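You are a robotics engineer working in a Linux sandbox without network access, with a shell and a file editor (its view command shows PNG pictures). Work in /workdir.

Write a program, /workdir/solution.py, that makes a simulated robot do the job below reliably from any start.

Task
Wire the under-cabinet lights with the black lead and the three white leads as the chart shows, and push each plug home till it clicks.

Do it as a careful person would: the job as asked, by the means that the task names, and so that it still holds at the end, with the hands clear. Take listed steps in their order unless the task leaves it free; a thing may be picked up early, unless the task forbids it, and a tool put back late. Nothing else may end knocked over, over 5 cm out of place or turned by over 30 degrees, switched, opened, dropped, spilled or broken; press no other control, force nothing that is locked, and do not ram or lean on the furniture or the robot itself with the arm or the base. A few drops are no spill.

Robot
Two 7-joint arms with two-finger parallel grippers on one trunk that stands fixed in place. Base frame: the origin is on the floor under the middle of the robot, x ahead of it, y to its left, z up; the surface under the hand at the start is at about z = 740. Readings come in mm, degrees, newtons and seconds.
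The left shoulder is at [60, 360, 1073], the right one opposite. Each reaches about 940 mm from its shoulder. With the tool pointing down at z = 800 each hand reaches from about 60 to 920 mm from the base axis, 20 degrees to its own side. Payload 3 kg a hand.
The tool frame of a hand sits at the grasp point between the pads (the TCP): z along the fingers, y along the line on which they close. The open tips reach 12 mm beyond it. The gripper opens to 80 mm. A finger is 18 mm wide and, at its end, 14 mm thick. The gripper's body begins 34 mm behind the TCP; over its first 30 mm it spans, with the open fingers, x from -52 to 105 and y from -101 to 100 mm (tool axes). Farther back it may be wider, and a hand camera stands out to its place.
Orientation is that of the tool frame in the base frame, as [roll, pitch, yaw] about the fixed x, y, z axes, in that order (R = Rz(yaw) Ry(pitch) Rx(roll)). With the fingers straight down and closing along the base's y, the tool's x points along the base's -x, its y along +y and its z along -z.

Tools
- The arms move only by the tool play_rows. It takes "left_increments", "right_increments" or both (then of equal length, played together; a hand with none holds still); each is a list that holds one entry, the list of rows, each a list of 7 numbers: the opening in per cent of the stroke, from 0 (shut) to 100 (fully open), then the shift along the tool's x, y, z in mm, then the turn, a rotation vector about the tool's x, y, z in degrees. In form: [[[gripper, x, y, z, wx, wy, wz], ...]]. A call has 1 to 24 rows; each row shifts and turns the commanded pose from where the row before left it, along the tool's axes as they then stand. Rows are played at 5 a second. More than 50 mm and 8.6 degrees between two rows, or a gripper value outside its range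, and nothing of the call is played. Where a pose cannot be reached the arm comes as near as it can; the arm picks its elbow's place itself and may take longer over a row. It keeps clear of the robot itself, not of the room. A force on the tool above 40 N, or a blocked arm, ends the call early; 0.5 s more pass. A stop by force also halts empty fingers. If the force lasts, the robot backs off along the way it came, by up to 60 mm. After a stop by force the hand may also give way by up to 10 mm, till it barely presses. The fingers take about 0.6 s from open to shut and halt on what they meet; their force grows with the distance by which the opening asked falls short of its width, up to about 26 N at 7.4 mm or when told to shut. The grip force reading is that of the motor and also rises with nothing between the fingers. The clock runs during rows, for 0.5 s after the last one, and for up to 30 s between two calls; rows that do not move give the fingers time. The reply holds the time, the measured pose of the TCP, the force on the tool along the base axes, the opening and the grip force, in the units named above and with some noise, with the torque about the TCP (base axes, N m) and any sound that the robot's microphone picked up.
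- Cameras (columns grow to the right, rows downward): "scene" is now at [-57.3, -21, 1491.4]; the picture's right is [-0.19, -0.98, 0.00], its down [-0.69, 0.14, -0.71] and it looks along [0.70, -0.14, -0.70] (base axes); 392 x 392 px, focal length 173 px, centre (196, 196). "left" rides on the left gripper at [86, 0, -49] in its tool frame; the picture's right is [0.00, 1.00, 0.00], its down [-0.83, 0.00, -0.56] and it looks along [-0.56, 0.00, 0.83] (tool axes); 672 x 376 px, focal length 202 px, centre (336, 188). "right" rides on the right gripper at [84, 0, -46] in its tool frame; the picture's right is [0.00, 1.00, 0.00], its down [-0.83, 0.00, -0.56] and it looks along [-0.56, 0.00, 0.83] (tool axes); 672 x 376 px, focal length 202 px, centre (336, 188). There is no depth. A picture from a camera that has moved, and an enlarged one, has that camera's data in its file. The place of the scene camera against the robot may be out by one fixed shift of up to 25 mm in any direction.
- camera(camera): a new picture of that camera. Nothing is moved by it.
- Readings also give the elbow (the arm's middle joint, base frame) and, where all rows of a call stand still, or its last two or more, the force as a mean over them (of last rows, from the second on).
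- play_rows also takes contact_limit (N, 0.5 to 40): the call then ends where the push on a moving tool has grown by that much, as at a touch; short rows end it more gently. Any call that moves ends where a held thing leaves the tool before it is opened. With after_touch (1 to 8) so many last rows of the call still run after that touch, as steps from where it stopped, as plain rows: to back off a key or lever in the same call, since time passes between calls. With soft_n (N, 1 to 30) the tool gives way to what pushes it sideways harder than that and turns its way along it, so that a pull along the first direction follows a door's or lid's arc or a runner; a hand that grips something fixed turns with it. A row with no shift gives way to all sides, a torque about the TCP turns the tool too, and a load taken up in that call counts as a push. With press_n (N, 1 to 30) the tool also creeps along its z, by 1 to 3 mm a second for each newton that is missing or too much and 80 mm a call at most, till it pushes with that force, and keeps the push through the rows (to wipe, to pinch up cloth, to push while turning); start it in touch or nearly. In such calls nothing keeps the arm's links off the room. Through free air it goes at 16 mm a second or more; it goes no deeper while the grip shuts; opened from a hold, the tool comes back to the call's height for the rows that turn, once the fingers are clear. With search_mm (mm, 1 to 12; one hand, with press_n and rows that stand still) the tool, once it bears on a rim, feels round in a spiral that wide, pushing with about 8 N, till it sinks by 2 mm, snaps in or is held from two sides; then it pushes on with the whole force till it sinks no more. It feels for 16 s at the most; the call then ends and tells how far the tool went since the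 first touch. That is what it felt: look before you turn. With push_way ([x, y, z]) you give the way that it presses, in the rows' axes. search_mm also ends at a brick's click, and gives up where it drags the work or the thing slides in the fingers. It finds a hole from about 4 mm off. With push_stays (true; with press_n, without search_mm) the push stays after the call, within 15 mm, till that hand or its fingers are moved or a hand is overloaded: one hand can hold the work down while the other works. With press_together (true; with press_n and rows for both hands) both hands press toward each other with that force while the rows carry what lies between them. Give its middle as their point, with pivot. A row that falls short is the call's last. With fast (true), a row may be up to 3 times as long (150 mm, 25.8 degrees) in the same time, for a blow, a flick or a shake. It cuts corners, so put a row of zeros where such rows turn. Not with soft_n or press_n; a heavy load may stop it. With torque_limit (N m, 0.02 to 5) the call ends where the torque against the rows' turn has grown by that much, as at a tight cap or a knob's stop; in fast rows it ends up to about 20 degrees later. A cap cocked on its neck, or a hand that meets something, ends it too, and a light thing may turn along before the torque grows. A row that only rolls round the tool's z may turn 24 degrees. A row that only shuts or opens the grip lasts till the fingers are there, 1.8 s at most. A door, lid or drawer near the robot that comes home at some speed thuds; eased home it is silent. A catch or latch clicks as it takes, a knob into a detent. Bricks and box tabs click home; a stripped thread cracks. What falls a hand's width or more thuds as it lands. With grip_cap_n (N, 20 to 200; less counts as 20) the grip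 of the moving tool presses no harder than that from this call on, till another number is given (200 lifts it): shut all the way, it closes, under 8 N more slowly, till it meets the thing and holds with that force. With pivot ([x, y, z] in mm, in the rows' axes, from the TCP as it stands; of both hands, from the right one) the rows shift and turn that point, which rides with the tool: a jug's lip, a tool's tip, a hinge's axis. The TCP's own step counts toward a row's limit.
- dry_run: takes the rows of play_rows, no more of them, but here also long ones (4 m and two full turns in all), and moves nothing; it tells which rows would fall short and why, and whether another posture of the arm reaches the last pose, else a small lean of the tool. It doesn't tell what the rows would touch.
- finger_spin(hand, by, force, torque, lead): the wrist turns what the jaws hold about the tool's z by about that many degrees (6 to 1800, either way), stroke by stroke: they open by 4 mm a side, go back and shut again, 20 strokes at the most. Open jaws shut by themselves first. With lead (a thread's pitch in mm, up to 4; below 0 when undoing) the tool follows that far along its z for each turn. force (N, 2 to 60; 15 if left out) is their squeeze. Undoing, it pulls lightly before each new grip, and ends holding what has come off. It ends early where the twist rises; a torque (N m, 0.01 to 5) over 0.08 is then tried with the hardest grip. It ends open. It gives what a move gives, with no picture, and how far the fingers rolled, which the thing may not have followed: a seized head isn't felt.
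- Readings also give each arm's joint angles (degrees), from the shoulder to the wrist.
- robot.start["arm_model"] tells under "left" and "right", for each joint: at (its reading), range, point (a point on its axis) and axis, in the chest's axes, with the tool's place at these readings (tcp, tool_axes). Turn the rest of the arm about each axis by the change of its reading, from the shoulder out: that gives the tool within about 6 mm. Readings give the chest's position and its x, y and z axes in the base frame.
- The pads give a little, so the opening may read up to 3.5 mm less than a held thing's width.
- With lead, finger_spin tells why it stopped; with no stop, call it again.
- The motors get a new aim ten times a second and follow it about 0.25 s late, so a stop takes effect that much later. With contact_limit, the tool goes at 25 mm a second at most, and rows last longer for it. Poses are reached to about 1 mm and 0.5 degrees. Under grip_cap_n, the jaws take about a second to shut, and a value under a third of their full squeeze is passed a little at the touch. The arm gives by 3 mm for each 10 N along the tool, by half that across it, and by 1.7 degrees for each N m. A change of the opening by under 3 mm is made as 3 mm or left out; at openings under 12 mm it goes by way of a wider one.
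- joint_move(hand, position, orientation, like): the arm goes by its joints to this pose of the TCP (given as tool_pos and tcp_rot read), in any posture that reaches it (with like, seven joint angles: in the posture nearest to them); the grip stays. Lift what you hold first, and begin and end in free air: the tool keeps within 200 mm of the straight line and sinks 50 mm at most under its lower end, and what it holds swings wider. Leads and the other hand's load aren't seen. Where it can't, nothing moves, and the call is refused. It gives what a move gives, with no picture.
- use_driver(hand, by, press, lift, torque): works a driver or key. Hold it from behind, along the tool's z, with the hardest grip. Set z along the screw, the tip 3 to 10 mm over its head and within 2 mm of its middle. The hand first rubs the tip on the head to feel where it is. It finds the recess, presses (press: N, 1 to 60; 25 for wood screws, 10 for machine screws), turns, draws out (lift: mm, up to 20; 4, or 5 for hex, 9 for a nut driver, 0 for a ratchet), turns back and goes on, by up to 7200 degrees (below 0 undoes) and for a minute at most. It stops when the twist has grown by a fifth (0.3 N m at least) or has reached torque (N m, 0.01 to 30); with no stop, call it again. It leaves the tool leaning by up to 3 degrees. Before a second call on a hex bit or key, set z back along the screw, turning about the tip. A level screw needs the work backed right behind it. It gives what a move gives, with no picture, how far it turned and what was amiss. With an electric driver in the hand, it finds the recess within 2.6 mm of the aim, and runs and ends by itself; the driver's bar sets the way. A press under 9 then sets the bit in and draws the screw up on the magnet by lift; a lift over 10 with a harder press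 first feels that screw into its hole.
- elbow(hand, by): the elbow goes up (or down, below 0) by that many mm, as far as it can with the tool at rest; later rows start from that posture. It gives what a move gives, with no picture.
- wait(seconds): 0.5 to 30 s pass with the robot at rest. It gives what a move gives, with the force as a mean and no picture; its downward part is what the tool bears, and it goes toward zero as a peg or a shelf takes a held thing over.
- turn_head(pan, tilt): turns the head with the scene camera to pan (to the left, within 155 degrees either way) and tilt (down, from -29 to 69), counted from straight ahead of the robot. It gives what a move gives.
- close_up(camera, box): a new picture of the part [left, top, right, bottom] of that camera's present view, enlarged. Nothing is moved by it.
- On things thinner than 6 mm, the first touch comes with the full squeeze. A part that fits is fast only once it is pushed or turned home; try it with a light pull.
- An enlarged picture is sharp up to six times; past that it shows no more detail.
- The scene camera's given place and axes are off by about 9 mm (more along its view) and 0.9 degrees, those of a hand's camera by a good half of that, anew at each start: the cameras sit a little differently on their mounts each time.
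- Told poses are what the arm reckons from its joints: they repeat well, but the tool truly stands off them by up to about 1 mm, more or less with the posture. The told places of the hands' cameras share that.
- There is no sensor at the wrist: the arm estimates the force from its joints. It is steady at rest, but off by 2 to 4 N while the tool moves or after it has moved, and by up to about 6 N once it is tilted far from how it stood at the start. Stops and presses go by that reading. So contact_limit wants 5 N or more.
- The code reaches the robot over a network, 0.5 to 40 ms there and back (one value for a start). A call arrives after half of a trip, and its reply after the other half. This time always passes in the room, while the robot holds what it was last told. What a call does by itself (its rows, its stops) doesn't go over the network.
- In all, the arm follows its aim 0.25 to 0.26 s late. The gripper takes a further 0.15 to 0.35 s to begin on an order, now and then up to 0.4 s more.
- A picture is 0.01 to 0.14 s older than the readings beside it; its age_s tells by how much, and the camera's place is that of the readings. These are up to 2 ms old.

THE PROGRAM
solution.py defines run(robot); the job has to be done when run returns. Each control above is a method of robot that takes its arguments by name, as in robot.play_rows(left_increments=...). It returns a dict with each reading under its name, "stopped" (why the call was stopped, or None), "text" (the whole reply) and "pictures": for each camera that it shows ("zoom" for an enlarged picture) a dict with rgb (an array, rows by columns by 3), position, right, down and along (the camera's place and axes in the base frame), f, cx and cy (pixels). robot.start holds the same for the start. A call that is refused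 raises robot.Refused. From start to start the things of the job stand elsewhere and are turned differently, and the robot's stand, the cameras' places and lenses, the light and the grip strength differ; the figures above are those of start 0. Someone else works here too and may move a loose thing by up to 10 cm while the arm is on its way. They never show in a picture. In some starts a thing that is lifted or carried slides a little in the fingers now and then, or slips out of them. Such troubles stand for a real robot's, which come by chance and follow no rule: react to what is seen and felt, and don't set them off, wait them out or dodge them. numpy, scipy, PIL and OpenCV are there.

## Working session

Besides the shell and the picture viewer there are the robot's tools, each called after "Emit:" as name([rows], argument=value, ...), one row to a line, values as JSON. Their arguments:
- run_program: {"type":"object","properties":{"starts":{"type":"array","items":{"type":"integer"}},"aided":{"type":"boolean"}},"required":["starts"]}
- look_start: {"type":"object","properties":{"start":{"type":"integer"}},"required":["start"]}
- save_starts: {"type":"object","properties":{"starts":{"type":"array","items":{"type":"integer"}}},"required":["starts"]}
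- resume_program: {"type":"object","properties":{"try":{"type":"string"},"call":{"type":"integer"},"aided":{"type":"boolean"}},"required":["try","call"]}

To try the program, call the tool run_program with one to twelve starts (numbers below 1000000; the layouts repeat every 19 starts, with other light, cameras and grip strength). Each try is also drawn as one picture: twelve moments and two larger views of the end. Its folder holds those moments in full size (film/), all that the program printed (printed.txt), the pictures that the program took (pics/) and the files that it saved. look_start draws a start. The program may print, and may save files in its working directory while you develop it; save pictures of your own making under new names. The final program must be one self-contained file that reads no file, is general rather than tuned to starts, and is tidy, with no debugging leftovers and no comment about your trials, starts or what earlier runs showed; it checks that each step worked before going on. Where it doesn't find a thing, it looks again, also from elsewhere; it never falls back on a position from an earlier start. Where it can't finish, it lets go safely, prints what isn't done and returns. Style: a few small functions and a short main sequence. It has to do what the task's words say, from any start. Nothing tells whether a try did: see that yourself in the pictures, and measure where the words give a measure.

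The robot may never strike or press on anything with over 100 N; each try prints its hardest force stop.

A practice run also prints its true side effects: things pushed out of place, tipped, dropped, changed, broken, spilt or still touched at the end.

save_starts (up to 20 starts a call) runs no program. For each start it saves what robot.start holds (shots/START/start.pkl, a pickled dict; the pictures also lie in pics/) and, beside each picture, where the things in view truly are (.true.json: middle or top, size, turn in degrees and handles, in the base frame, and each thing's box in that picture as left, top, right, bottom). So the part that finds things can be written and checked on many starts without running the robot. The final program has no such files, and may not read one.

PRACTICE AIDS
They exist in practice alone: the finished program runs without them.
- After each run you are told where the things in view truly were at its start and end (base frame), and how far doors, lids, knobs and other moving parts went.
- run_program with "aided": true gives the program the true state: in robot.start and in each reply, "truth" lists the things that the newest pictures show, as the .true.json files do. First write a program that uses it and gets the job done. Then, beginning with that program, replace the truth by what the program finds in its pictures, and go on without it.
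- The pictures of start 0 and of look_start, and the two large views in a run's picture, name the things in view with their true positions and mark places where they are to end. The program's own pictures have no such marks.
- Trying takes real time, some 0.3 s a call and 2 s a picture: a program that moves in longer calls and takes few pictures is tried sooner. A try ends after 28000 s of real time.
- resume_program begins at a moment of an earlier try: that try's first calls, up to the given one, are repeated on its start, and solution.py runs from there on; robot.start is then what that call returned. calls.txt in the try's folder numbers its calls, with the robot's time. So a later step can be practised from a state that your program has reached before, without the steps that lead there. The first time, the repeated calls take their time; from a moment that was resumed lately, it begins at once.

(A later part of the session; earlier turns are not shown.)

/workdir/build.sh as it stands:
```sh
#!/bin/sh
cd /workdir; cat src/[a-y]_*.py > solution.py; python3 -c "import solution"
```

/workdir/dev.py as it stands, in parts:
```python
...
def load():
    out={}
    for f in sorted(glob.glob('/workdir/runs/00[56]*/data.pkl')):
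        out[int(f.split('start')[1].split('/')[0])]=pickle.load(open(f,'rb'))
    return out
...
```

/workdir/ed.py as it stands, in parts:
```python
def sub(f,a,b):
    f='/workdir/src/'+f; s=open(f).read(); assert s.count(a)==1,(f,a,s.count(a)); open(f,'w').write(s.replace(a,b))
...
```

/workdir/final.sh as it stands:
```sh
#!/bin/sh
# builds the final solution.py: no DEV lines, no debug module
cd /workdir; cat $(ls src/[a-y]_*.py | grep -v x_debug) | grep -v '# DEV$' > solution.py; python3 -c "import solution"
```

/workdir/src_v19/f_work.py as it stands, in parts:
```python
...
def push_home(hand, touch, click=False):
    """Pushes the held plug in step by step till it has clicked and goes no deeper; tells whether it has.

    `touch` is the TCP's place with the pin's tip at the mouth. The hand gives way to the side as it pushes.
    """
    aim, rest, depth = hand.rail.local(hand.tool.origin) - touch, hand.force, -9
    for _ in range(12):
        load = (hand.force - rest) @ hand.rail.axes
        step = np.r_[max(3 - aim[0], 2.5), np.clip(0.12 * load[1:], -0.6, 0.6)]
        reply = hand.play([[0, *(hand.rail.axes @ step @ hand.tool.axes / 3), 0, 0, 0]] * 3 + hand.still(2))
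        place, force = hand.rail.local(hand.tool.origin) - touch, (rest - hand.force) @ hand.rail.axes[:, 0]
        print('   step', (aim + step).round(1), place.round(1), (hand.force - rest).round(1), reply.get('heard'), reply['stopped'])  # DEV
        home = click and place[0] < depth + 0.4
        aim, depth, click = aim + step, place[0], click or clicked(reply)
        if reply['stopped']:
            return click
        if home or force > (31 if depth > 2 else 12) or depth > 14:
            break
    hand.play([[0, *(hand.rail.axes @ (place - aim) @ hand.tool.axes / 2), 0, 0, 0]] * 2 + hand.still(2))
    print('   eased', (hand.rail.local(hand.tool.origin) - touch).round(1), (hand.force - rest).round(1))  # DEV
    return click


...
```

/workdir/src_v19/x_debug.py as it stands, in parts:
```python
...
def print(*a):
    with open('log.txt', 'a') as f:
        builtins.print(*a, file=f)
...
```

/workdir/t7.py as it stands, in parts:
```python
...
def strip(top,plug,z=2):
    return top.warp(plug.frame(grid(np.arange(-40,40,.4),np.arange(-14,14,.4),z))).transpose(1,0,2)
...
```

Emit:
run_program(starts=[164,165,166,167,168,169,170,171,172,173,174,175], aided=false)

```text
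start 164: the program ran to its end; ended at 571 s after 293 calls; force stops 0; side effects: none; picture: runs/020_start164/film.png
truly, at the start (base frame, mm): black lead middle [750.0, 129.0, 743.0]; black plug middle [744.0, 285.0, 746.0], turned -11.0 degrees; black plug middle [756.0, -26.0, 746.0], turned -77.0 degrees; white lead middle [687.0, -75.0, 743.0]; white plug middle [711.0, 160.0, 746.0], turned 60.0 degrees; white plug middle [663.0, -309.0, 746.0], turned 94.0 degrees; white lead middle [725.0, 65.0, 743.0]; white plug middle [707.0, 300.0, 746.0], turned 91.0 degrees; white plug middle [743.0, -170.0, 746.0], turned 102.0 degrees; white lead middle [673.0, 141.0, 743.0]; white plug middle [702.0, 375.0, 746.0], turned 55.0 degrees; white plug middle [644.0, -93.0, 746.0], turned 93.0 degrees; toe kick clip middle [731.0, 517.0, 755.0], turned -80.0 degrees; leveling foot middle [673.0, 602.0, 759.0], turned -90.0 degrees
truly, at the end (base frame, mm): black lead middle [698.0, 199.0, 762.0]; black plug middle [781.0, 245.0, 776.0], turned 18.0 degrees; black plug middle [781.0, 162.0, 776.0], turned 175.0 degrees; white lead middle [691.0, -102.0, 758.0]; white plug middle [781.0, 63.0, 776.0], turned 71.0 degrees; white plug middle [781.0, -265.0, 776.0], turned -152.0 degrees; white lead middle [679.0, -26.0, 754.0]; white plug middle [781.0, 108.0, 776.0], turned 34.0 degrees; white plug middle [780.0, -170.0, 776.0], turned 165.0 degrees; white lead middle [659.0, -37.0, 756.0]; white plug middle [781.0, 18.0, 776.0], turned -109.0 degrees; white plug middle [781.0, -75.0, 776.0], turned -138.0 degrees; leveling foot middle [673.0, 602.0, 759.0], turned -90.0 degrees; toe kick clip middle [731.0, 517.0, 755.0], turned -80.0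 degrees; leveling foot middle [758.0, 602.0, 759.0], turned -90.0 degrees
All eight plugs have clicked home.

start 165: the program ran to its end; ended at 632 s after 325 calls; force stops 0; side effects: none; picture: runs/020_start165/film.png
truly, at the start (base frame, mm): black lead middle [699.0, 120.0, 743.0]; black plug middle [682.0, 275.0, 746.0], turned 90.0 degrees; black plug middle [700.0, -35.0, 746.0], turned 141.0 degrees; white lead middle [679.0, -127.0, 747.0]; white plug middle [685.0, 106.0, 747.0], turned -82.0 degrees; white plug middle [657.0, -360.0, 746.0], turned 144.0 degrees; white lead middle [723.0, -143.0, 743.0]; white plug middle [722.0, 91.0, 746.0], turned 174.0 degrees; white plug middle [714.0, -378.0, 746.0], turned 132.0 degrees; white lead middle [669.0, 39.0, 743.0]; white plug middle [641.0, 273.0, 746.0], turned 39.0 degrees; white plug middle [701.0, -194.0, 746.0], turned 103.0 degrees; toe kick clip middle [681.0, 467.0, 755.0], turned -80.0 degrees
truly, at the end (base frame, mm): black lead middle [648.0, 149.0, 762.0]; black plug middle [731.0, 195.0, 776.0], turned -172.0 degrees; black plug middle [731.0, 112.0, 776.0], turned -96.0 degrees; white lead middle [627.0, -85.0, 759.0]; white plug middle [731.0, 58.0, 776.0], turned 100.0 degrees; white plug middle [731.0, -220.0, 776.0], turned -119.0 degrees; white lead middle [644.0, -156.0, 755.0]; white plug middle [731.0, 13.0, 776.0], turned 91.0 degrees; white plug middle [731.0, -315.0, 776.0], turned 141.0 degrees; white lead middle [609.0, -72.0, 754.0]; white plug middle [731.0, -32.0, 776.0], turned -22.0 degrees; white plug middle [731.0, -125.0, 776.0], turned -123.0 degrees; leveling foot middle [623.0, 552.0, 759.0], turned -90.0 degrees; toe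 kick clip middle [681.0, 467.0, 755.0], turned -80.0 degrees; leveling foot middle [708.0, 552.0, 759.0], turned -90.0 degrees; leveling foot middle [793.0, 552.0, 759.0], turned -90.0 degrees
All eight plugs have clicked home.

start 166: the program ran to its end; ended at 607 s after 315 calls; force stops 0; side effects: none; picture: runs/020_start166/film.png
truly, at the start (base frame, mm): black lead middle [701.0, 85.0, 743.0]; black plug middle [694.0, 240.0, 746.0], turned -8.0 degrees; black plug middle [708.0, -71.0, 746.0], turned -77.0 degrees; white lead middle [677.0, -68.0, 743.0]; white plug middle [672.0, 167.0, 746.0], turned 82.0 degrees; white plug middle [684.0, -304.0, 746.0], turned 109.0 degrees; white lead middle [621.0, -54.0, 744.0]; white plug middle [659.0, 177.0, 746.0], turned -27.0 degrees; white plug middle [629.0, -286.0, 746.0], turned 166.0 degrees; white lead middle [641.0, 16.0, 744.0]; white plug middle [605.0, 242.0, 746.0], turned 28.0 degrees; white plug middle [734.0, -199.0, 746.0], turned -57.0 degrees; toe kick clip middle [681.0, 467.0, 755.0], turned -80.0 degrees; leveling foot middle [623.0, 552.0, 759.0], turned -90.0 degrees; toe kick clip middle [806.0, 462.0, 755.0], turned -105.0 degrees; leveling foot middle [708.0, 552.0, 759.0], turned -90.0 degrees
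truly, at the end (base frame, mm): black lead middle [647.0, 148.0, 763.0]; black plug middle [731.0, 195.0, 776.0], turned -122.0 degrees; black plug middle [731.0, 112.0, 776.0], turned 118.0 degrees; white lead middle [642.0, -153.0, 755.0]; white plug middle [731.0, 13.0, 776.0], turned -46.0 degrees; white plug middle [731.0, -315.0, 776.0], turned 99.0 degrees; white lead middle [627.0, -84.0, 759.0]; white plug middle [731.0, 58.0, 776.0], turned -4.0 degrees; white plug middle [731.0, -220.0, 776.0], turned -133.0 degrees; white lead middle [610.0, -66.0, 755.0]; white plug middle [731.0, -32.0, 776.0], turned -157.0 degrees; white plug middle [731.0, -125.0, 776.0], turned -143.0 degrees; leveling foot middle [623.0, 552.0, 759.0], turned -90.0 degrees; toe kick clip middle [681.0, 467.0, 755.0], turned -80.0 degrees; leveling foot middle [708.0, 552.0, 759.0], turned -90.0 degrees; toe kick clip middle [806.0, 462.0, 755.0], turned -105.0 degrees
All eight plugs have clicked home.

start 167: the program ran to its end; ended at 611 s after 322 calls; force stops 0; side effects: none; picture: runs/020_start167/film.png
truly, at the start (base frame, mm): black lead middle [697.0, 100.0, 743.0]; black plug middle [693.0, 255.0, 746.0], turned -14.0 degrees; black plug middle [713.0, -55.0, 746.0], turned -173.0 degrees; white lead middle [686.0, -120.0, 743.0]; white plug middle [678.0, 115.0, 746.0], turned 36.0 degrees; white plug middle [700.0, -356.0, 746.0], turned 70.0 degrees; white lead middle [624.0, -79.0, 743.0]; white plug middle [620.0, 157.0, 746.0], turned 63.0 degrees; white plug middle [629.0, -315.0, 746.0], turned 102.0 degrees; white lead middle [594.0, 19.0, 743.0]; white plug middle [613.0, 254.0, 746.0], turned 57.0 degrees; white plug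 middle [575.0, -216.0, 746.0], turned 96.0 degrees; toe kick clip middle [681.0, 467.0, 755.0], turned -80.0 degrees
truly, at the end (base frame, mm): black lead middle [648.0, 149.0, 762.0]; black plug middle [731.0, 195.0, 776.0], turned -100.0 degrees; black plug middle [731.0, 112.0, 776.0], turned 120.0 degrees; white lead middle [642.0, -153.0, 756.0]; white plug middle [731.0, 13.0, 776.0], turned 88.0 degrees; white plug middle [730.0, -315.0, 776.0], turned -70.0 degrees; white lead middle [628.0, -83.0, 755.0]; white plug middle [731.0, 58.0, 776.0], turned -17.0 degrees; white plug middle [731.0, -220.0, 776.0], turned 155.0 degrees; white lead middle [609.0, -88.0, 756.0]; white plug middle [731.0, -32.0, 776.0], turned -62.0 degrees; white plug middle [731.0, -125.0, 776.0], turned 162.0 degrees; leveling foot middle [623.0, 552.0, 759.0], turned -90.0 degrees; toe kick clip middle [681.0, 467.0, 755.0], turned -80.0 degrees; leveling foot middle [708.0, 552.0, 759.0], turned -90.0 degrees; leveling foot middle [793.0, 552.0, 759.0], turned -90.0 degrees
All eight plugs have clicked home.

start 168: the program ran to its end; ended at 688 s after 334 calls; force stops 0; side effects: none; picture: runs/020_start168/film.png
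truly, at the start (base frame, mm): black lead middle [691.0, 54.0, 744.0]; black plug middle [695.0, 209.0, 746.0], turned 61.0 degrees; black plug middle [709.0, -100.0, 746.0], turned -78.0 degrees; white lead middle [639.0, -125.0, 743.0]; white plug middle [655.0, 111.0, 746.0], turned 58.0 degrees; white plug middle [623.0, -360.0, 746.0], turned 97.0 degrees; white lead middle [698.0, -129.0, 743.0]; white plug middle [683.0, 106.0, 748.0], turned 5.0 degrees; white plug middle [716.0, -364.0, 746.0], turned 177.0 degrees; white lead middle [641.0, 127.0, 743.0]; white plug middle [692.0, 357.0, 746.0], turned 73.0 degrees; white plug middle [590.0, -103.0, 746.0], turned 93.0 degrees; wiring chart middle [970.0, -90.0, 873.0], turned -85.0 degrees
truly, at the end (base frame, mm): black lead middle [648.0, 149.0, 759.0]; black plug middle [731.0, 195.0, 775.0], turned 3.0 degrees; black plug middle [731.0, 112.0, 776.0], turned -132.0 degrees; white lead middle [628.0, -83.0, 755.0]; white plug middle [731.0, 58.0, 776.0], turned 82.0 degrees; white plug middle [731.0, -220.0, 776.0], turned -174.0 degrees; white lead middle [642.0, -147.0, 755.0]; white plug middle [731.0, 13.0, 776.0], turned 90.0 degrees; white plug middle [731.0, -315.0, 776.0], turned -117.0 degrees; white lead middle [609.0, -88.0, 755.0]; white plug middle [730.0, -32.0, 775.0], turned 12.0 degrees; white plug middle [731.0, -125.0, 776.0], turned 152.0 degrees; leveling foot middle [623.0, 552.0, 759.0], turned -90.0 degrees; toe kick clip middle [681.0, 467.0, 755.0], turned -80.0 degrees; leveling foot middle [708.0, 552.0, 759.0], turned -90.0 degrees; leveling foot middle [793.0, 552.0, 759.0], turned -90.0 degrees
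All eight plugs have clicked home.

start 169: the program ran to its end; ended at 693 s after 336 calls; force stops 0; side effects: none; picture: runs/020_start169/film.png
truly, at the start (base frame, mm): black lead middle [686.0, 67.0, 745.0]; black plug middle [673.0, 222.0, 746.0], turned -88.0 degrees; black plug middle [701.0, -88.0, 746.0], turned 145.0 degrees; white lead middle [719.0, -54.0, 743.0]; white plug middle [721.0, 181.0, 746.0], turned 60.0 degrees; white plug middle [717.0, -290.0, 746.0], turned 98.0 degrees; white lead middle [680.0, 79.0, 743.0]; white plug middle [721.0, 311.0, 746.0], turned 44.0 degrees; white plug middle [646.0, -154.0, 746.0], turned 107.0 degrees; white lead middle [603.0, 101.0, 743.0]; white plug middle [614.0, 336.0, 746.0], turned 59.0 degrees; white plug middle [591.0, -135.0, 746.0], turned 98.0 degrees; toe kick clip middle [681.0, 467.0, 755.0], turned -80.0 degrees
truly, at the end (base frame, mm): black lead middle [648.0, 150.0, 759.0]; black plug middle [731.0, 195.0, 776.0], turned -80.0 degrees; black plug middle [731.0, 112.0, 776.0], turned 115.0 degrees; white lead middle [643.0, -154.0, 754.0]; white plug middle [731.0, 13.0, 776.0], turned 13.0 degrees; white plug middle [731.0, -315.0, 776.0], turned 100.0 degrees; white lead middle [627.0, -79.0, 756.0]; white plug middle [730.0, 58.0, 777.0], turned -164.0 degrees; white plug middle [731.0, -220.0, 776.0], turned 103.0 degrees; white lead middle [609.0, -86.0, 756.0]; white plug middle [731.0, -32.0, 776.0], turned -42.0 degrees; white plug middle [731.0, -125.0, 776.0], turned 164.0 degrees; leveling foot middle [623.0, 552.0, 759.0], turned -90.0 degrees; toe kick clip middle [681.0, 467.0, 755.0], turned -80.0 degrees; leveling foot middle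 [708.0, 552.0, 759.0], turned -90.0 degrees; leveling foot middle [793.0, 552.0, 759.0], turned -90.0 degrees
All eight plugs have clicked home.

start 170: the program ran to its end; ended at 572 s after 299 calls; force stops 0; side effects: none; picture: runs/020_start170/film.png
truly, at the start (base frame, mm): black lead middle [712.0, 111.0, 743.0]; black plug middle [707.0, 267.0, 746.0], turned -11.0 degrees; black plug middle [717.0, -45.0, 746.0], turned -77.0 degrees; white lead middle [668.0, -16.0, 743.0]; white plug middle [673.0, 219.0, 746.0], turned 61.0 degrees; white plug middle [663.0, -252.0, 746.0], turned 99.0 degrees; white lead middle [631.0, -43.0, 743.0]; white plug middle [639.0, 193.0, 746.0], turned 60.0 degrees; white plug middle [623.0, -279.0, 746.0], turned 99.0 degrees; white lead middle [618.0, 111.0, 743.0]; white plug middle [625.0, 346.0, 746.0], turned 60.0 degrees; white plug middle [611.0, -125.0, 746.0], turned 99.0 degrees; toe kick clip middle [681.0, 467.0, 755.0], turned -80.0 degrees; leveling foot middle [623.0, 552.0, 759.0], turned -90.0 degrees; toe kick clip middle [806.0, 462.0, 755.0], turned -105.0 degrees; leveling foot middle [708.0, 552.0, 759.0], turned -90.0 degrees
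truly, at the end (base frame, mm): black lead middle [647.0, 149.0, 762.0]; black plug middle [731.0, 195.0, 776.0], turned 78.0 degrees; black plug middle [731.0, 112.0, 776.0], turned 102.0 degrees; white lead middle [628.0, -78.0, 754.0]; white plug middle [731.0, 58.0, 776.0], turned -81.0 degrees; white plug middle [731.0, -220.0, 776.0], turned 177.0 degrees; white lead middle [641.0, -153.0, 759.0]; white plug middle [731.0, 13.0, 776.0], turned 52.0 degrees; white plug middle [731.0, -315.0, 776.0], turned -156.0 degrees; white lead middle [609.0, -88.0, 756.0]; white plug middle [731.0, -32.0, 776.0], turned -163.0 degrees; white plug middle [731.0, -125.0, 776.0], turned -149.0 degrees; leveling foot middle [623.0, 552.0, 759.0], turned -90.0 degrees; toe kick clip middle [681.0, 467.0, 755.0], turned -80.0 degrees; leveling foot middle [708.0, 552.0, 759.0], turned -90.0 degrees; toe kick clip middle [806.0, 462.0, 755.0], turned -105.0 degrees
All eight plugs have clicked home.

start 171: the program ran to its end; ended at 645 s after 335 calls; force stops 1, the hardest at 40 N; side effects: none; picture: runs/020_start171/film.png
truly, at the start (base frame, mm): black lead middle [689.0, 110.0, 743.0]; black plug middle [688.0, 266.0, 746.0], turned 23.0 degrees; black plug middle [691.0, -45.0, 746.0], turned 93.0 degrees; white lead middle [659.0, -82.0, 744.0]; white plug middle [680.0, 151.0, 746.0], turned 140.0 degrees; white plug middle [669.0, -311.0, 746.0], turned -164.0 degrees; white lead middle [676.0, -138.0, 743.0]; white plug middle [623.0, 91.0, 746.0], turned -75.0 degrees; white plug middle [725.0, -369.0, 746.0], turned 79.0 degrees; white lead middle [620.0, 4.0, 743.0]; white plug middle [647.0, 238.0, 746.0], turned -99.0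 degrees; white plug middle [592.0, -231.0, 746.0], turned 84.0 degrees; toe kick clip middle [681.0, 467.0, 755.0], turned -80.0 degrees; leveling foot middle [623.0, 552.0, 759.0], turned -90.0 degrees; leveling foot middle [708.0, 552.0, 759.0], turned -90.0 degrees; toe kick clip middle [806.0, 462.0, 755.0], turned -105.0 degrees
truly, at the end (base frame, mm): black lead middle [647.0, 149.0, 763.0]; black plug middle [731.0, 195.0, 776.0], turned -160.0 degrees; black plug middle [731.0, 112.0, 776.0], turned 104.0 degrees; white lead middle [629.0, -81.0, 754.0]; white plug middle [731.0, 58.0, 776.0], turned 85.0 degrees; white plug middle [731.0, -220.0, 776.0], turned 98.0 degrees; white lead middle [640.0, -152.0, 759.0]; white plug middle [731.0, 13.0, 776.0], turned -85.0 degrees; white plug middle [731.0, -315.0, 776.0], turned 96.0 degrees; white lead middle [609.0, -88.0, 756.0]; white plug middle [731.0, -32.0, 776.0], turned 87.0 degrees; white plug middle [731.0, -125.0, 776.0], turned -151.0 degrees; leveling foot middle [623.0, 552.0, 759.0], turned -90.0 degrees; toe kick clip middle [681.0, 467.0, 755.0], turned -80.0 degrees; leveling foot middle [708.0, 552.0, 759.0], turned -90.0 degrees; toe kick clip middle [806.0, 462.0, 755.0], turned -105.0 degrees
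All eight plugs have clicked home.

start 172: the program ran to its end; ended at 577 s after 301 calls; force stops 0; side effects: none; picture: runs/020_start172/film.png
truly, at the start (base frame, mm): black lead middle [710.0, 89.0, 743.0]; black plug middle [707.0, 245.0, 746.0], turned 60.0 degrees; black plug middle [707.0, -67.0, 746.0], turned 82.0 degrees; white lead middle [585.0, -55.0, 743.0]; white plug middle [574.0, 181.0, 746.0], turned 64.0 degrees; white plug middle [596.0, -290.0, 746.0], turned 103.0 degrees; white lead middle [646.0, 74.0, 743.0]; white plug middle [661.0, 308.0, 746.0], turned 60.0 degrees; white plug middle [657.0, -161.0, 746.0], turned 82.0 degrees; white lead middle [693.0, -22.0, 743.0]; white plug middle [674.0, 212.0, 746.0], turned 74.0 degrees; white plug middle [693.0, -257.0, 746.0], turned 137.0 degrees
truly, at the end (base frame, mm): black lead middle [648.0, 149.0, 762.0]; black plug middle [731.0, 195.0, 776.0], turned 84.0 degrees; black plug middle [731.0, 112.0, 776.0], turned 98.0 degrees; white lead middle [641.0, -153.0, 762.0]; white plug middle [731.0, 13.0, 776.0], turned -88.0 degrees; white plug middle [731.0, -315.0, 776.0], turned -157.0 degrees; white lead middle [609.0, -84.0, 755.0]; white plug middle [731.0, -32.0, 776.0], turned 85.0 degrees; white plug middle [731.0, -125.0, 776.0], turned 102.0 degrees; white lead middle [629.0, -82.0, 755.0]; white plug middle [731.0, 58.0, 776.0], turned -177.0 degrees; white plug middle [731.0, -220.0, 776.0], turned 98.0 degrees; leveling foot middle [623.0, 552.0, 759.0], turned -90.0 degrees; toe kick clip middle [681.0, 467.0, 755.0], turned -80.0 degrees; leveling foot middle [708.0, 552.0, 759.0], turned -90.0 degrees; leveling foot middle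 [793.0, 552.0, 759.0], turned -90.0 degrees
All eight plugs have clicked home.

start 173: the program ran to its end; ended at 726 s after 356 calls; force stops 0; side effects: none; picture: runs/020_start173/film.png
truly, at the start (base frame, mm): black lead middle [697.0, 120.0, 745.0]; black plug middle [717.0, 274.0, 746.0], turned 123.0 degrees; black plug middle [648.0, -26.0, 746.0], turned -117.0 degrees; white lead middle [665.0, -85.0, 743.0]; white plug middle [657.0, 151.0, 746.0], turned 66.0 degrees; white plug middle [672.0, -320.0, 746.0], turned 100.0 degrees; white lead middle [688.0, 51.0, 743.0]; white plug middle [657.0, 285.0, 746.0], turned 3.0 degrees; white plug middle [718.0, -183.0, 746.0], turned -3.0 degrees; white lead middle [597.0, 85.0, 743.0]; white plug middle [614.0, 320.0, 746.0], turned 58.0 degrees; white plug middle [581.0, -150.0, 746.0], turned 97.0 degrees
truly, at the end (base frame, mm): black lead middle [648.0, 200.0, 760.0]; black plug middle [731.0, 245.0, 776.0], turned -58.0 degrees; black plug middle [731.0, 162.0, 776.0], turned 112.0 degrees; white lead middle [642.0, -103.0, 758.0]; white plug middle [731.0, 63.0, 776.0], turned 81.0 degrees; white plug middle [731.0, -265.0, 776.0], turned 104.0 degrees; white lead middle [628.0, -24.0, 754.0]; white plug middle [731.0, 108.0, 776.0], turned 77.0 degrees; white plug middle [731.0, -170.0, 776.0], turned 128.0 degrees; white lead middle [609.0, -38.0, 756.0]; white plug middle [731.0, 18.0, 776.0], turned -85.0 degrees; white plug middle [731.0, -75.0, 776.0], turned 172.0 degrees; leveling foot middle [623.0, 602.0, 759.0], turned -90.0 degrees; toe kick clip middle [681.0, 517.0, 755.0], turned -80.0 degrees; leveling foot middle [708.0, 602.0, 759.0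], turned -90.0 degrees; toe kick clip middle [806.0, 512.0, 755.0], turned -105.0 degrees
All eight plugs have clicked home.

start 174: the program ran to its end; ended at 578 s after 302 calls; force stops 0; side effects: none; picture: runs/020_start174/film.png
truly, at the start (base frame, mm): black lead middle [707.0, 119.0, 743.0]; black plug middle [696.0, 275.0, 746.0], turned -9.0 degrees; black plug middle [719.0, -36.0, 746.0], turned -75.0 degrees; white lead middle [676.0, -152.0, 743.0]; white plug middle [666.0, 83.0, 746.0], turned 64.0 degrees; white plug middle [686.0, -388.0, 746.0], turned 103.0 degrees; white lead middle [610.0, -69.0, 744.0]; white plug middle [649.0, 163.0, 746.0], turned -82.0 degrees; white plug middle [578.0, -303.0, 746.0], turned 107.0 degrees; white lead middle [624.0, 101.0, 743.0]; white plug middle [598.0, 336.0, 746.0], turned 16.0 degrees; white plug middle [648.0, -133.0, 746.0], turned 56.0 degrees
truly, at the end (base frame, mm): black lead middle [647.0, 149.0, 762.0]; black plug middle [731.0, 195.0, 776.0], turned -70.0 degrees; black plug middle [731.0, 112.0, 776.0], turned 109.0 degrees; white lead middle [643.0, -154.0, 754.0]; white plug middle [731.0, 13.0, 776.0], turned 85.0 degrees; white plug middle [730.0, -315.0, 776.0], turned -163.0 degrees; white lead middle [627.0, -85.0, 758.0]; white plug middle [731.0, 58.0, 775.0], turned 16.0 degrees; white plug middle [731.0, -220.0, 776.0], turned -155.0 degrees; white lead middle [611.0, -61.0, 754.0]; white plug middle [730.0, -32.0, 775.0], turned 5.0 degrees; white plug middle [731.0, -125.0, 776.0], turned 99.0 degrees; leveling foot middle [623.0, 552.0, 759.0], turned -90.0 degrees; toe kick clip middle [681.0, 467.0, 755.0], turned -80.0 degrees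; leveling foot middle [708.0, 552.0, 759.0], turned -90.0 degrees; toe kick clip middle [806.0, 462.0, 755.0], turned -105.0 degrees
All eight plugs have clicked home.

start 175: the program ran to its end; ended at 573 s after 299 calls; force stops 0; side effects: none; picture: runs/020_start175/film.png
truly, at the start (base frame, mm): black lead middle [691.0, 83.0, 743.0]; black plug middle [678.0, 237.0, 746.0], turned -68.0 degrees; black plug middle [690.0, -73.0, 746.0], turned -59.0 degrees; white lead middle [660.0, -119.0, 743.0]; white plug middle [677.0, 116.0, 746.0], turned 98.0 degrees; white plug middle [641.0, -354.0, 746.0], turned 93.0 degrees; white lead middle [629.0, -40.0, 743.0]; white plug middle [644.0, 195.0, 746.0], turned 66.0 degrees; white plug middle [627.0, -276.0, 746.0], turned 98.0 degrees; white lead middle [611.0, 108.0, 743.0]; white plug middle [629.0, 343.0, 746.0], turned 56.0 degrees; white plug middle [594.0, -127.0, 746.0], turned 91.0 degrees; toe kick clip middle [681.0, 467.0, 755.0], turned -80.0 degrees; leveling foot middle [623.0, 552.0, 759.0], turned -90.0 degrees; toe kick clip middle [806.0, 462.0, 755.0], turned -105.0 degrees; leveling foot middle [708.0, 552.0, 759.0], turned -90.0 degrees
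truly, at the end (base frame, mm): black lead middle [647.0, 149.0, 763.0]; black plug middle [731.0, 195.0, 776.0], turned -148.0 degrees; black plug middle [731.0, 112.0, 776.0], turned 96.0 degrees; white lead middle [643.0, -153.0, 755.0]; white plug middle [731.0, 13.0, 776.0], turned 98.0 degrees; white plug middle [731.0, -315.0, 776.0], turned 107.0 degrees; white lead middle [627.0, -83.0, 755.0]; white plug middle [731.0, 58.0, 776.0], turned 85.0 degrees; white plug middle [731.0, -220.0, 776.0], turned 175.0 degrees; white lead middle [609.0, -88.0, 756.0]; white plug middle [731.0, -32.0, 776.0], turned -26.0 degrees; white plug middle [731.0, -125.0, 776.0], turned -124.0 degrees; leveling foot middle [623.0, 552.0, 759.0], turned -90.0 degrees; toe kick clip middle [681.0, 467.0, 755.0], turned -80.0 degrees; leveling foot middle [708.0, 552.0, 759.0], turned -90.0 degrees; leveling foot middle [793.0, 552.0, 759.0], turned -90.0 degrees
All eight plugs have clicked home.
```

```bash
cd /workdir; python3 - <<'E'
for run in ('020_start171','018_start163'):
    L=[l.split() for l in open(f'runs/{run}/calls.txt')]
    out=[];t0=0
    for l in L:
        t=float(l[1]); 
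        if l[3]=='play_rows': out.append(f'{l[0]}:{t-t0:.1f}')
        elif out and out[-1][-1]!='|' : out.append('|')
        t0=t
    print(run,' '.join(out).replace('| ','\n'))
E
./build.sh
```

```text
020_start171 1:2.1 2:2.7 
4:3.0 
6:2.3 
8:3.4 
10:2.5 
12:2.1 
14:1.8 15:2.7 16:2.9 
18:2.3 
20:3.3 
22:2.6 
24:2.1 
26:2.2 
28:2.6 
31:3.7 
38:19.0 39:2.5 40:3.0 41:5.3 42:2.9 43:1.5 44:2.9 
51:19.5 
53:2.0 54:1.8 55:1.1 56:0.9 57:5.3 58:4.5 59:1.5 60:1.3 61:1.1 62:1.5 63:1.5 64:1.5 65:1.5 66:1.5 67:1.5 68:1.5 69:1.3 70:1.1 71:0.9 72:1.4 73:2.1 
80:18.7 
82:2.0 83:1.7 84:1.1 85:0.9 86:5.4 87:2.5 88:1.3 89:1.3 90:1.1 91:1.5 92:1.5 93:1.5 94:1.5 95:1.5 96:1.5 97:1.5 98:1.3 99:1.1 100:0.9 101:1.3 102:2.3 
109:18.5 
111:1.9 112:1.7 113:1.1 114:1.0 115:5.3 116:1.3 117:1.3 118:1.3 119:1.1 120:1.5 121:1.5 122:1.5 123:1.5 124:1.5 125:1.5 126:1.5 127:1.5 128:1.3 129:1.1 130:0.9 131:1.3 132:2.8 
139:18.7 140:3.9 
142:1.8 143:1.7 144:1.1 145:0.9 146:5.3 147:4.0 148:1.3 149:1.3 150:1.1 151:1.5 152:1.5 153:1.5 154:1.5 155:1.5 156:1.5 157:1.5 158:1.3 159:1.1 160:0.9 161:1.3 162:1.9 
169:16.8 
171:1.9 172:1.8 173:1.0 174:1.0 175:5.3 176:5.3 177:5.3 178:3.9 179:1.3 180:1.3 181:1.1 182:1.5 183:1.5 184:1.5 185:1.5 186:1.5 187:1.5 188:1.6 189:1.3 190:1.1 191:0.9 192:1.3 193:1.9 
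200:15.4 
202:1.9 203:1.7 204:1.1 205:0.9 206:5.4 207:5.3 208:5.2 209:5.4 210:5.3 211:5.3 212:2.5 213:1.3 214:1.3 215:1.1 216:1.5 217:1.5 218:1.5 219:1.5 220:1.5 221:1.5 222:1.5 223:1.3 224:1.5 225:1.0 226:1.3 227:1.9 
234:18.2 
236:2.0 237:1.7 238:1.1 239:1.0 240:1.5 241:5.3 242:1.5 243:2.1 244:1.1 245:0.9 246:1.5 247:3.3 
254:16.6 
256:2.1 257:1.7 258:1.1 259:0.9 260:5.3 261:1.1 262:1.5 263:1.3 264:1.1 265:1.5 266:1.5 267:1.5 268:1.5 269:1.5 270:1.6 271:1.5 272:1.5 273:1.3 274:0.9 275:0.9 276:1.3 277:2.1 
284:15.9 
286:2.0 287:1.7 288:0.9 289:0.9 290:5.3 291:5.3 292:5.3 293:2.7 294:1.3 295:1.3 296:1.2 297:1.5 298:1.5 299:1.5 300:1.5 301:1.5 302:1.5 303:1.5 304:1.3 305:1.1 306:0.9 307:1.3 308:2.3 
315:14.3 316:1.5 317:1.8 318:1.0 319:1.0 320:1.5 321:1.5 322:1.5 323:1.5 324:1.3 325:1.6 326:0.9 327:1.3 328:1.9 
335:15.3
018_start163 1:1.9 2:2.4 
4:3.0 
6:2.3 
8:3.4 
10:2.5 
12:2.1 
14:1.7 15:2.7 16:3.0 
18:2.2 
20:3.4 
22:2.7 
24:2.0 
26:2.2 
28:2.5 
31:3.6 
38:18.4 39:2.5 40:1.7 41:3.3 42:1.6 43:2.3 
50:17.6 
52:2.0 53:1.7 54:1.2 55:0.9 56:5.3 57:2.9 58:1.4 59:1.3 60:1.1 61:1.5 62:1.5 63:1.6 64:1.5 65:1.5 66:1.6 67:1.5 68:1.3 69:1.1 70:0.9 71:1.4 72:2.1 
79:18.2 
81:2.0 82:1.7 83:1.2 84:0.9 85:5.5 86:3.8 87:1.5 88:1.3 89:1.2 90:1.5 91:1.5 92:1.5 93:1.5 94:1.6 95:1.5 96:1.5 97:1.3 98:1.2 99:0.9 100:1.3 101:2.3 
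108:18.0 
110:2.1 111:1.7 112:1.1 113:1.0 114:5.3 115:1.1 116:1.5 117:1.3 118:1.2 119:1.5 120:1.5 121:1.5 122:1.5 123:1.6 124:1.5 125:1.5 126:1.3 127:1.2 128:0.9 129:1.3 130:2.7 
137:15.9 138:3.3 
140:2.0 141:1.7 142:1.2 143:0.9 144:5.3 145:3.5 146:1.6 147:1.3 148:1.1 149:1.5 150:1.6 151:1.5 152:1.5 153:1.5 154:1.6 155:1.5 156:1.3 157:1.1 158:1.0 159:1.3 160:1.9 
167:17.3 
169:2.0 170:1.7 171:0.9 172:0.9 173:5.4 174:5.3 175:5.3 176:3.9 177:1.5 178:1.4 179:1.1 180:1.5 181:1.5 182:1.6 183:1.5 184:1.5 185:1.5 186:1.6 187:1.3 188:0.9 189:0.9 190:1.4 191:1.9 
198:16.4 
200:2.1 201:1.7 202:1.1 203:1.0 204:5.3 205:5.3 206:5.3 207:5.3 208:5.4 209:5.3 210:2.5 211:1.3 212:1.4 213:1.1 214:1.5 215:1.5 216:1.6 217:1.5 218:1.5 219:1.5 220:1.6 221:1.3 222:0.9 223:0.9 224:1.4 225:1.9 
232:16.0 233:2.5 234:1.7 235:5.3 236:2.3 237:1.6 238:2.3 
245:18.1 
247:2.0 248:1.7 249:1.2 250:0.9 251:1.5 252:5.3 253:5.3 254:1.0 255:2.1 256:0.9 257:0.9 258:1.6 259:3.5 
266:15.5 
268:2.1 269:1.7 270:1.1 271:0.9 272:5.4 273:1.1 274:1.5 275:1.3 276:1.2 277:1.5 278:1.5 279:1.5 280:1.6 281:1.5 282:1.5 283:1.3 284:1.2 285:0.9 286:1.3 287:2.1 
294:17.1 
296:1.9 297:1.8 298:1.1 299:0.9 300:5.3 301:5.4 302:5.3 303:2.9 304:1.5 305:1.7 306:1.1 307:1.5 308:1.5 309:1.6 310:1.5 311:1.5 312:1.5 313:1.4 314:1.1 315:0.9 316:1.3 317:2.3 
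324:15.6
```

Emit:
run_program(starts=[171,163], aided=false)

```text
start 171: the program ran to its end; ended at 635 s after 345 calls; force stops 0; side effects: none; picture: runs/021_start171/film.png
truly, at the start (base frame, mm): black lead middle [689.0, 110.0, 743.0]; black plug middle [688.0, 266.0, 746.0], turned 23.0 degrees; black plug middle [691.0, -45.0, 746.0], turned 93.0 degrees; white lead middle [659.0, -82.0, 744.0]; white plug middle [680.0, 151.0, 746.0], turned 140.0 degrees; white plug middle [669.0, -311.0, 746.0], turned -164.0 degrees; white lead middle [676.0, -138.0, 743.0]; white plug middle [623.0, 91.0, 746.0], turned -75.0 degrees; white plug middle [725.0, -369.0, 746.0], turned 79.0 degrees; white lead middle [620.0, 4.0, 743.0]; white plug middle [647.0, 238.0, 746.0], turned -99.0 degrees; white plug middle [592.0, -231.0, 746.0], turned 84.0 degrees; toe kick clip middle [681.0, 467.0, 755.0], turned -80.0 degrees; leveling foot middle [623.0, 552.0, 759.0], turned -90.0 degrees; leveling foot middle [708.0, 552.0, 759.0], turned -90.0 degrees; toe kick clip middle [806.0, 462.0, 755.0], turned -105.0 degrees
truly, at the end (base frame, mm): black lead middle [648.0, 149.0, 762.0]; black plug middle [731.0, 195.0, 776.0], turned 51.0 degrees; black plug middle [731.0, 112.0, 776.0], turned 142.0 degrees; white lead middle [634.0, -87.0, 756.0]; white plug middle [731.0, 58.0, 776.0], turned 96.0 degrees; white plug middle [731.0, -220.0, 776.0], turned 100.0 degrees; white lead middle [640.0, -149.0, 757.0]; white plug middle [731.0, 13.0, 776.0], turned -21.0 degrees; white plug middle [731.0, -315.0, 776.0], turned -90.0 degrees; white lead middle [609.0, -88.0, 756.0]; white plug middle [731.0, -32.0, 776.0], turned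 88.0 degrees; white plug middle [731.0, -125.0, 776.0], turned 152.0 degrees; leveling foot middle [623.0, 552.0, 759.0], turned -90.0 degrees; toe kick clip middle [681.0, 467.0, 755.0], turned -80.0 degrees; leveling foot middle [708.0, 552.0, 759.0], turned -90.0 degrees; toe kick clip middle [806.0, 462.0, 755.0], turned -105.0 degrees
left []

start 163: the program ran to its end; ended at 634 s after 333 calls; force stops 0; side effects: none; picture: runs/021_start163/film.png
truly, at the start (base frame, mm): black lead middle [719.0, 8.0, 743.0]; black plug middle [721.0, 164.0, 746.0], turned -54.0 degrees; black plug middle [717.0, -148.0, 746.0], turned -74.0 degrees; white lead middle [694.0, -105.0, 743.0]; white plug middle [690.0, 131.0, 746.0], turned -16.0 degrees; white plug middle [700.0, -340.0, 746.0], turned 141.0 degrees; white lead middle [669.0, 2.0, 743.0]; white plug middle [631.0, 235.0, 746.0], turned 16.0 degrees; white plug middle [706.0, -230.0, 746.0], turned -82.0 degrees; white lead middle [581.0, -26.0, 743.0]; white plug middle [576.0, 210.0, 746.0], turned 63.0 degrees; white plug middle [586.0, -262.0, 746.0], turned 102.0 degrees; toe kick clip middle [681.0, 467.0, 755.0], turned -80.0 degrees; leveling foot middle [623.0, 552.0, 759.0], turned -90.0 degrees; toe kick clip middle [806.0, 462.0, 755.0], turned -105.0 degrees; leveling foot middle [708.0, 552.0, 759.0], turned -90.0 degrees
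truly, at the end (base frame, mm): black lead middle [647.0, 149.0, 762.0]; black plug middle [731.0, 195.0, 776.0], turned 86.0 degrees; black plug middle [731.0, 112.0, 776.0], turned 99.0 degrees; white lead middle [643.0, -153.0, 755.0]; white plug middle [731.0, 13.0, 776.0], turned 77.0 degrees; white plug middle [731.0, -315.0, 776.0], turned 99.0 degrees; white lead middle [610.0, -65.0, 755.0]; white plug middle [731.0, -32.0, 776.0], turned -38.0 degrees; white plug middle [730.0, -125.0, 776.0], turned 123.0 degrees; white lead middle [626.0, -84.0, 759.0]; white plug middle [731.0, 58.0, 776.0], turned 33.0 degrees; white plug middle [731.0, -220.0, 776.0], turned -175.0 degrees; leveling foot middle [623.0, 552.0, 759.0], turned -90.0 degrees; toe kick clip middle [681.0, 467.0, 755.0], turned -80.0 degrees; leveling foot middle [708.0, 552.0, 759.0], turned -90.0 degrees; leveling foot middle [793.0, 552.0, 759.0], turned -90.0 degrees
left []
```

```bash
cd /workdir && cp final_v19.py solution.py; python3 - <<'E'
import glob,re,numpy as np
rows=[]
for f in sorted(glob.glob('runs/01[3-7]*/log.txt')+glob.glob('runs/021*/log.txt')):
    cur=None
    for l in open(f):
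        if l.startswith(' push') or l.startswith('PRESS'):
            cur=[f[5:17],l.strip()[:16],[]]; rows.append(cur)
        m=re.match(r'   step \[(.*?)\] \[(.*?)\] \[(.*?)\] (.*)',l)
        if m and cur:
            a,p,F=[np.array(x.split(),float) for x in m.groups()[:3]]
            cur[2].append((p[0],np.linalg.norm(F),'snap' in m.group(4),'stopped' in m.group(4)))
mx=np.array([max(s[1] for s in r[2]) for r in rows if r[2]])
print(len(mx),np.percentile(mx,[5,25,50,75,95,99,100]).round(1))
pre=[]
for r in rows:
    k=[i for i,s in enumerate(r[2]) if s[2]]
    if k and k[0]>0: pre.append(r[2][k[0]-1][1])
print('force before the snap step',np.percentile(pre,[5,50,95,99,100]).round(1))
for r in sorted([r for r in rows if r[2]],key=lambda r:-max(s[1] for s in r[2]))[:14]:
    print(r[0],r[1],' '.join(f"{s[0]:.1f}/{s[1]:.0f}{'*' if s[2] else ''}{'!' if s[3] else ''}" for s in r[2]))
E
grep -e PRESS -e DOUBT -e TROUBLE -e ' pressed' -e ' slid' runs/021*/log.txt | cut -c1-200
```

```text
413 [16.3 19.8 23.6 26.5 30.8 33.  38. ]
force before the snap step [ 8.2 13.2 19.7 21.6 27. ]
021_start171 PRESS 2 [-15.  4 8.8/8 8.9/18 8.9/23 9.0/29 9.1/38
016_start105 push 2 0 250 1.7/5 2.8/9 4.4/13 5.0/17 7.5/17 9.1/18* 9.7/24 10.0/34
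016_start89/ push 3 0 468 2.2/5 3.9/9 4.6/12 6.1/17 7.8/17 9.8/17* 10.2/25 10.6/34
015_start86/ push 3 0 660 2.8/3 2.8/12 6.6/9 7.6/17 8.0/21 10.5/15* 11.0/25 11.5/32 12.4/34
015_start82/ push 3 0 387 1.9/5 3.5/8 4.4/12 5.2/16 6.2/21 8.9/17* 10.1/20 10.1/33
015_start86/ push 2 0 247 1.9/4 2.1/12 2.2/22 2.2/29 2.5/33
017_start111 push 3 0 532 2.3/3 3.7/9 4.7/11 5.2/14 7.6/16 9.4/16* 10.4/25 10.5/33
016_start105 push B 0 134 2.9/3 4.6/6 5.3/10 6.7/16 8.8/17 10.6/17* 11.5/22 11.5/32
013_start45/ push OUT 0 1120 1.5/3 2.7/5 3.2/12 4.0/18 4.7/23 5.3/27 8.7/23* 9.0/32
016_start106 push C 0 226 1.9/2 3.4/6 4.7/10 5.2/14 7.9/16 9.6/16* 10.1/23 10.1/32
017_start111 push OUT 0 646 2.2/4 3.0/7 4.4/13 5.1/16 7.3/19 9.2/18* 9.9/26 9.9/32
016_start93/ push 2 0 366 2.6/4 3.6/7 4.9/11 6.7/18 7.2/22 9.6/19 11.5/20* 11.6/32
016_start106 push 1 0 350 2.6/4 3.6/9 4.8/12 5.2/17 6.3/20 9.6/16* 10.5/21 10.5/32
017_start112 push IN 0 618 2.8/4 3.7/7 4.7/11 5.7/17 8.2/17 9.9/17* 10.4/23 10.5/31
runs/021_start163/log.txt: pressed stopped in row 10 (right hand): the force on the tool changed by as much as was asked; the [ -38.6 -198.2  -12.4] [-2.3 -1.6 -1.7]
runs/021_start163/log.txt: slid None [-105.4 -198.8  -12.5] [ 1.1 -1.   3.8]
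runs/021_start163/log.txt: pressed stopped in row 10 (left hand): the force on the tool changed by as much as was asked; the  [-24.  195.7 -11.3] [0.5 0.5 2.5]
runs/021_start163/log.txt: slid None [-64.1 194.9 -11.6] [ 4.1 -0.2  3.4]
runs/021_start171/log.txt: pressed stopped in row 12 (right hand): the force on the tool changed by as much as was asked; the [ -21.1 -337.1  -12. ] [-0.8  1.   1.5]
runs/021_start171/log.txt: slid None [ -65.2 -335.9  -12. ] [1.1 1.  4.8]
runs/021_start171/log.txt:PRESS 2 [-15.  45.   0.]
```

```bash
cd /workdir && python3 - <<'E'
from ed import *
sub('f_work.py', "        step = np.r_[max(3 - aim[0], 2.5), np.clip(0.12 * load[1:], -0.6, 0.6)]",
 "        step = np.r_[max(3 - aim[0], 2.5 if -load[0] < 24 else 1.3), np.clip(0.12 * load[1:], -0.6, 0.6)]")
E
grep -H -B2 TROUBLE runs/01[2-7]*/log.txt | grep -e STOP -e TROUBLE | sed -e 's/runs.//' -e 's/.log.txt//' | cut -c1-230 | head -50; echo; python3 - <<'E'
import glob,re,numpy as np
for f in sorted(glob.glob('runs/01[3-7]*/log.txt')+glob.glob('runs/021*/log.txt')):
    for l in open(f):
        m=re.match(r' near (\S+) \[(.*?)\] (\S+)',l)
        if m:
            d=np.array(m.group(2).split(),float)
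            if float(m.group(1))<0.6 or np.linalg.norm(d)>4: print(f[5:17],l.strip())
E
```

```text
013_start38:TROUBLE the white plug is no longer where it was seen
013_start38:TROUBLE the white plug is no longer where it was seen
013_start38:TROUBLE the white plug is no longer where it was seen
013_start38:TROUBLE the white plug is no longer where it was seen
013_start38:TROUBLE the white plug is no longer where it was seen
013_start38:TROUBLE the white plug is no longer where it was seen
013_start38:TROUBLE the white plug is no longer where it was seen
013_start38:TROUBLE the white plug is no longer where it was seen
013_start38:TROUBLE the white plug is no longer where it was seen
013_start38:TROUBLE the white plug is no longer where it was seen
013_start38:TROUBLE the white plug is no longer where it was seen
013_start38:TROUBLE the white plug is no longer where it was seen
013_start38:TROUBLE the white plug is no longer where it was seen
013_start38:TROUBLE the white plug is no longer where it was seen
013_start38:TROUBLE the white plug is no longer where it was seen
013_start38:TROUBLE the white plug is no longer where it was seen
013_start38:TROUBLE the white plug is no longer where it was seen
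013_start38:TROUBLE the white plug is no longer where it was seen
013_start38:TROUBLE the white plug is no longer where it was seen
013_start38:TROUBLE the white plug is no longer where it was seen
013_start38:TROUBLE the white plug is no longer where it was seen
013_start38:TROUBLE the white plug is no longer where it was seen
013_start38:TROUBLE the white plug is no longer where it was seen
013_start38:TROUBLE the white plug is no longer where it was seen
013_start38:TROUBLE the white plug is no longer where it was seen
013_start39:TROUBLE the white plug is no longer where it was seen
013_start39-  STOP left {} stopped in row 7 (left hand): the force on the tool passed its limit at 52 N (the readings are from after the stop); the commanded pose is now the mea [725. -32. 794.]
013_start39:TROUBLE stopped in row 7 (left hand): the force on the tool passed its limit at 52 N (the readings are from after the stop); the commanded pose is now the measured one
013_start39:TROUBLE the white plug is no longer where it was seen
013_start39:TROUBLE the white plug is no longer where it was seen
013_start39:TROUBLE the white plug is no longer where it was seen
013_start39:TROUBLE the fingers did not get a clean hold
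013_start39-  STOP left {} stopped in row 7 (left hand): the force on the tool passed its limit at 52 N (the readings are from after the stop); the commanded pose is now the mea [726. -24. 792.]
013_start39:TROUBLE stopped in row 7 (left hand): the force on the tool passed its limit at 52 N (the readings are from after the stop); the commanded pose is now the measured one
013_start39:TROUBLE the white plug is no longer where it was seen
013_start39:TROUBLE the white plug is no longer where it was seen
013_start39:TROUBLE the white plug is no longer where it was seen
013_start39:TROUBLE the white plug is no longer where it was seen
013_start39:TROUBLE the white plug is no longer where it was seen
013_start39:TROUBLE the white plug is no longer where it was seen
013_start39:TROUBLE the white plug is no longer where it was seen
013_start39:TROUBLE the white plug is no longer where it was seen
013_start39:TROUBLE the white plug is no longer where it was seen
013_start39:TROUBLE the fingers did not get a clean hold
013_start39:TROUBLE the white plug is no longer where it was seen
013_start39-  STOP left {} stopped in row 7 (left hand): the force on the tool passed its limit at 49 N (the readings are from after the stop); the commanded pose is now the mea [728. -25. 792.]
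013_start39:TROUBLE stopped in row 7 (left hand): the force on the tool passed its limit at 49 N (the readings are from after the stop); the commanded pose is now the measured one
013_start39:TROUBLE the white plug is no longer where it was seen
013_start39:TROUBLE the white plug is no longer where it was seen
013_start39-  STOP left {} stopped in row 8 (left hand): the force on the tool passed its limit at 44 N (the readings are from after the stop); the commanded pose is now the mea [724. -34. 791.]

013_start38/ near 0.51 [ 3.4 -9.7  0. ] 3
013_start38/ near 0.53 [ 3.4 -9.7  0. ] 3
013_start38/ near 0.52 [ 2.9 -9.2  0. ] 3
013_start38/ near 0.52 [ 2.9 -9.2  0. ] 3
013_start38/ near 0.51 [ 3.4 -9.2  0. ] 3
013_start38/ near 0.52 [ 2.9 -9.7  0. ] 3
013_start38/ near 0.53 [ 3.4 -9.7  0. ] 3
013_start38/ near 0.52 [ 3.4 -8.7  0. ] 3
013_start38/ near 0.52 [ 2.9 -9.2  0. ] 3
013_start38/ near 0.52 [ 3.4 -9.2  0. ] 3
013_start38/ near 0.51 [ 3.4 -9.7  0. ] 3
013_start38/ near 0.52 [ 3.4 -9.7  0. ] 3
013_start38/ near 0.52 [ 3.4 -9.7  0. ] 3
013_start38/ near 0.53 [ 3.4 -8.7  0. ] 3
013_start38/ near 0.53 [ 3.4 -9.2  0. ] 3
013_start38/ near 0.52 [ 3.4 -9.7  0. ] 3
013_start38/ near 0.53 [ 3.9 -9.7  0. ] 3
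013_start38/ near 0.51 [ 3.4 -9.7  0. ] 3
013_start38/ near 0.52 [ 3.4 -9.7  0. ] 3
013_start38/ near 0.52 [ 2.9 -8.2  0. ] 2
013_start38/ near 0.53 [ 3.4 -9.2  0. ] 3
013_start38/ near 0.53 [ 3.4 -9.7  0. ] 3
013_start38/ near 0.53 [ 2.9 -8.7  0. ] 3
013_start38/ near 0.53 [ 2.9 -9.2  0. ] 3
013_start38/ near 0.52 [ 3.4 -9.7  0. ] 3
013_start39/ near 0.48 [ 9.7 -6.3  0. ] -3
013_start39/ near 0.4 [ 0.  -1.5  0. ] -2
013_start39/ near 0.4 [ 0.  -1.9  0. ] -2
013_start39/ near 0.4 [ 0.  -0.5  0. ] -1
013_start39/ near 0.4 [-0.5 -0.5  0. ] -1
013_start39/ near 0.4 [0.  0.5 0. ] -1
013_start39/ near 0.4 [-0.5 -4.4  0. ] -1
013_start39/ near 0.4 [-0.5 -2.4  0. ] -1
013_start39/ near 0.4 [ 0.  -1.9  0. ] -1
013_start39/ near 0.4 [0.  0.5 0. ] -1
013_start39/ near 0.4 [-0.5 -0.5  0. ] -1
013_start39/ near 0.4 [ 0.  -1.9  0. ] -1
013_start39/ near 0.4 [0.  0.5 0. ] -1
013_start39/ near 0.45 [5.8 0.  0. ] 1
013_start39/ near 0.4 [-0.5 -3.9  0. ] 0
013_start39/ near 0.39 [ 0. -1.  0.] -2
013_start39/ near 0.4 [0.5 0.  0. ] -2
013_start39/ near 0.4 [-0.5  1.   0. ] -2
013_start39/ near 0.58 [ 1.9 -2.4  0. ] 1
013_start48/ near 0.64 [7.7 1.9 0. ] 2
013_start48/ near 0.62 [8.7 1.9 0. ] 2
013_start48/ near 0.62 [6.3 1.9 0. ] 3
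013_start48/ near 0.61 [7.3 2.4 0. ] 3
013_start48/ near 0.62 [7.3 1.9 0. ] 1
013_start48/ near 0.61 [6.3 2.4 0. ] 1
013_start48/ near 0.61 [5.3 1.5 0. ] 1
013_start48/ near 0.55 [-2.9  1.5  0. ] -2
013_start48/ near 0.54 [-2.9  2.4  0. ] -3
013_start48/ near 0.54 [-3.9  2.4  0. ] -3
013_start48/ near 0.54 [-2.9  2.4  0. ] -3
013_start48/ near 0.54 [-2.9  2.4  0. ] -3
013_start48/ near 0.54 [-3.4  1.9  0. ] -3
013_start48/ near 0.54 [-1.9  2.4  0. ] -3
013_start48/ near 0.54 [-1.5  2.4  0. ] -3
013_start48/ near 0.54 [-2.9  2.4  0. ] -3
013_start48/ near 0.55 [-2.9  2.4  0. ] -3
013_start48/ near 0.54 [-2.9  2.4  0. ] -3
013_start48/ near 0.54 [-2.4  2.4  0. ] -3
013_start48/ near 0.54 [-2.9  2.4  0. ] -3
013_start48/ near 0.54 [-3.4  1.9  0. ] -3
013_start48/ near 0.54 [-2.4  2.4  0. ] -3
013_start48/ near 0.54 [-3.9  1.5  0. ] -1
013_start48/ near 0.54 [-2.9  2.4  0. ] -3
013_start48/ near 0.54 [-3.4  1.9  0. ] -3
013_start48/ near 0.53 [-1.5  3.4  0. ] -3
014_start67/ near 0.44 [-9.7  0.   0. ] -8
014_start67/ near 0.44 [-9.7 -1.   0. ] -6
```

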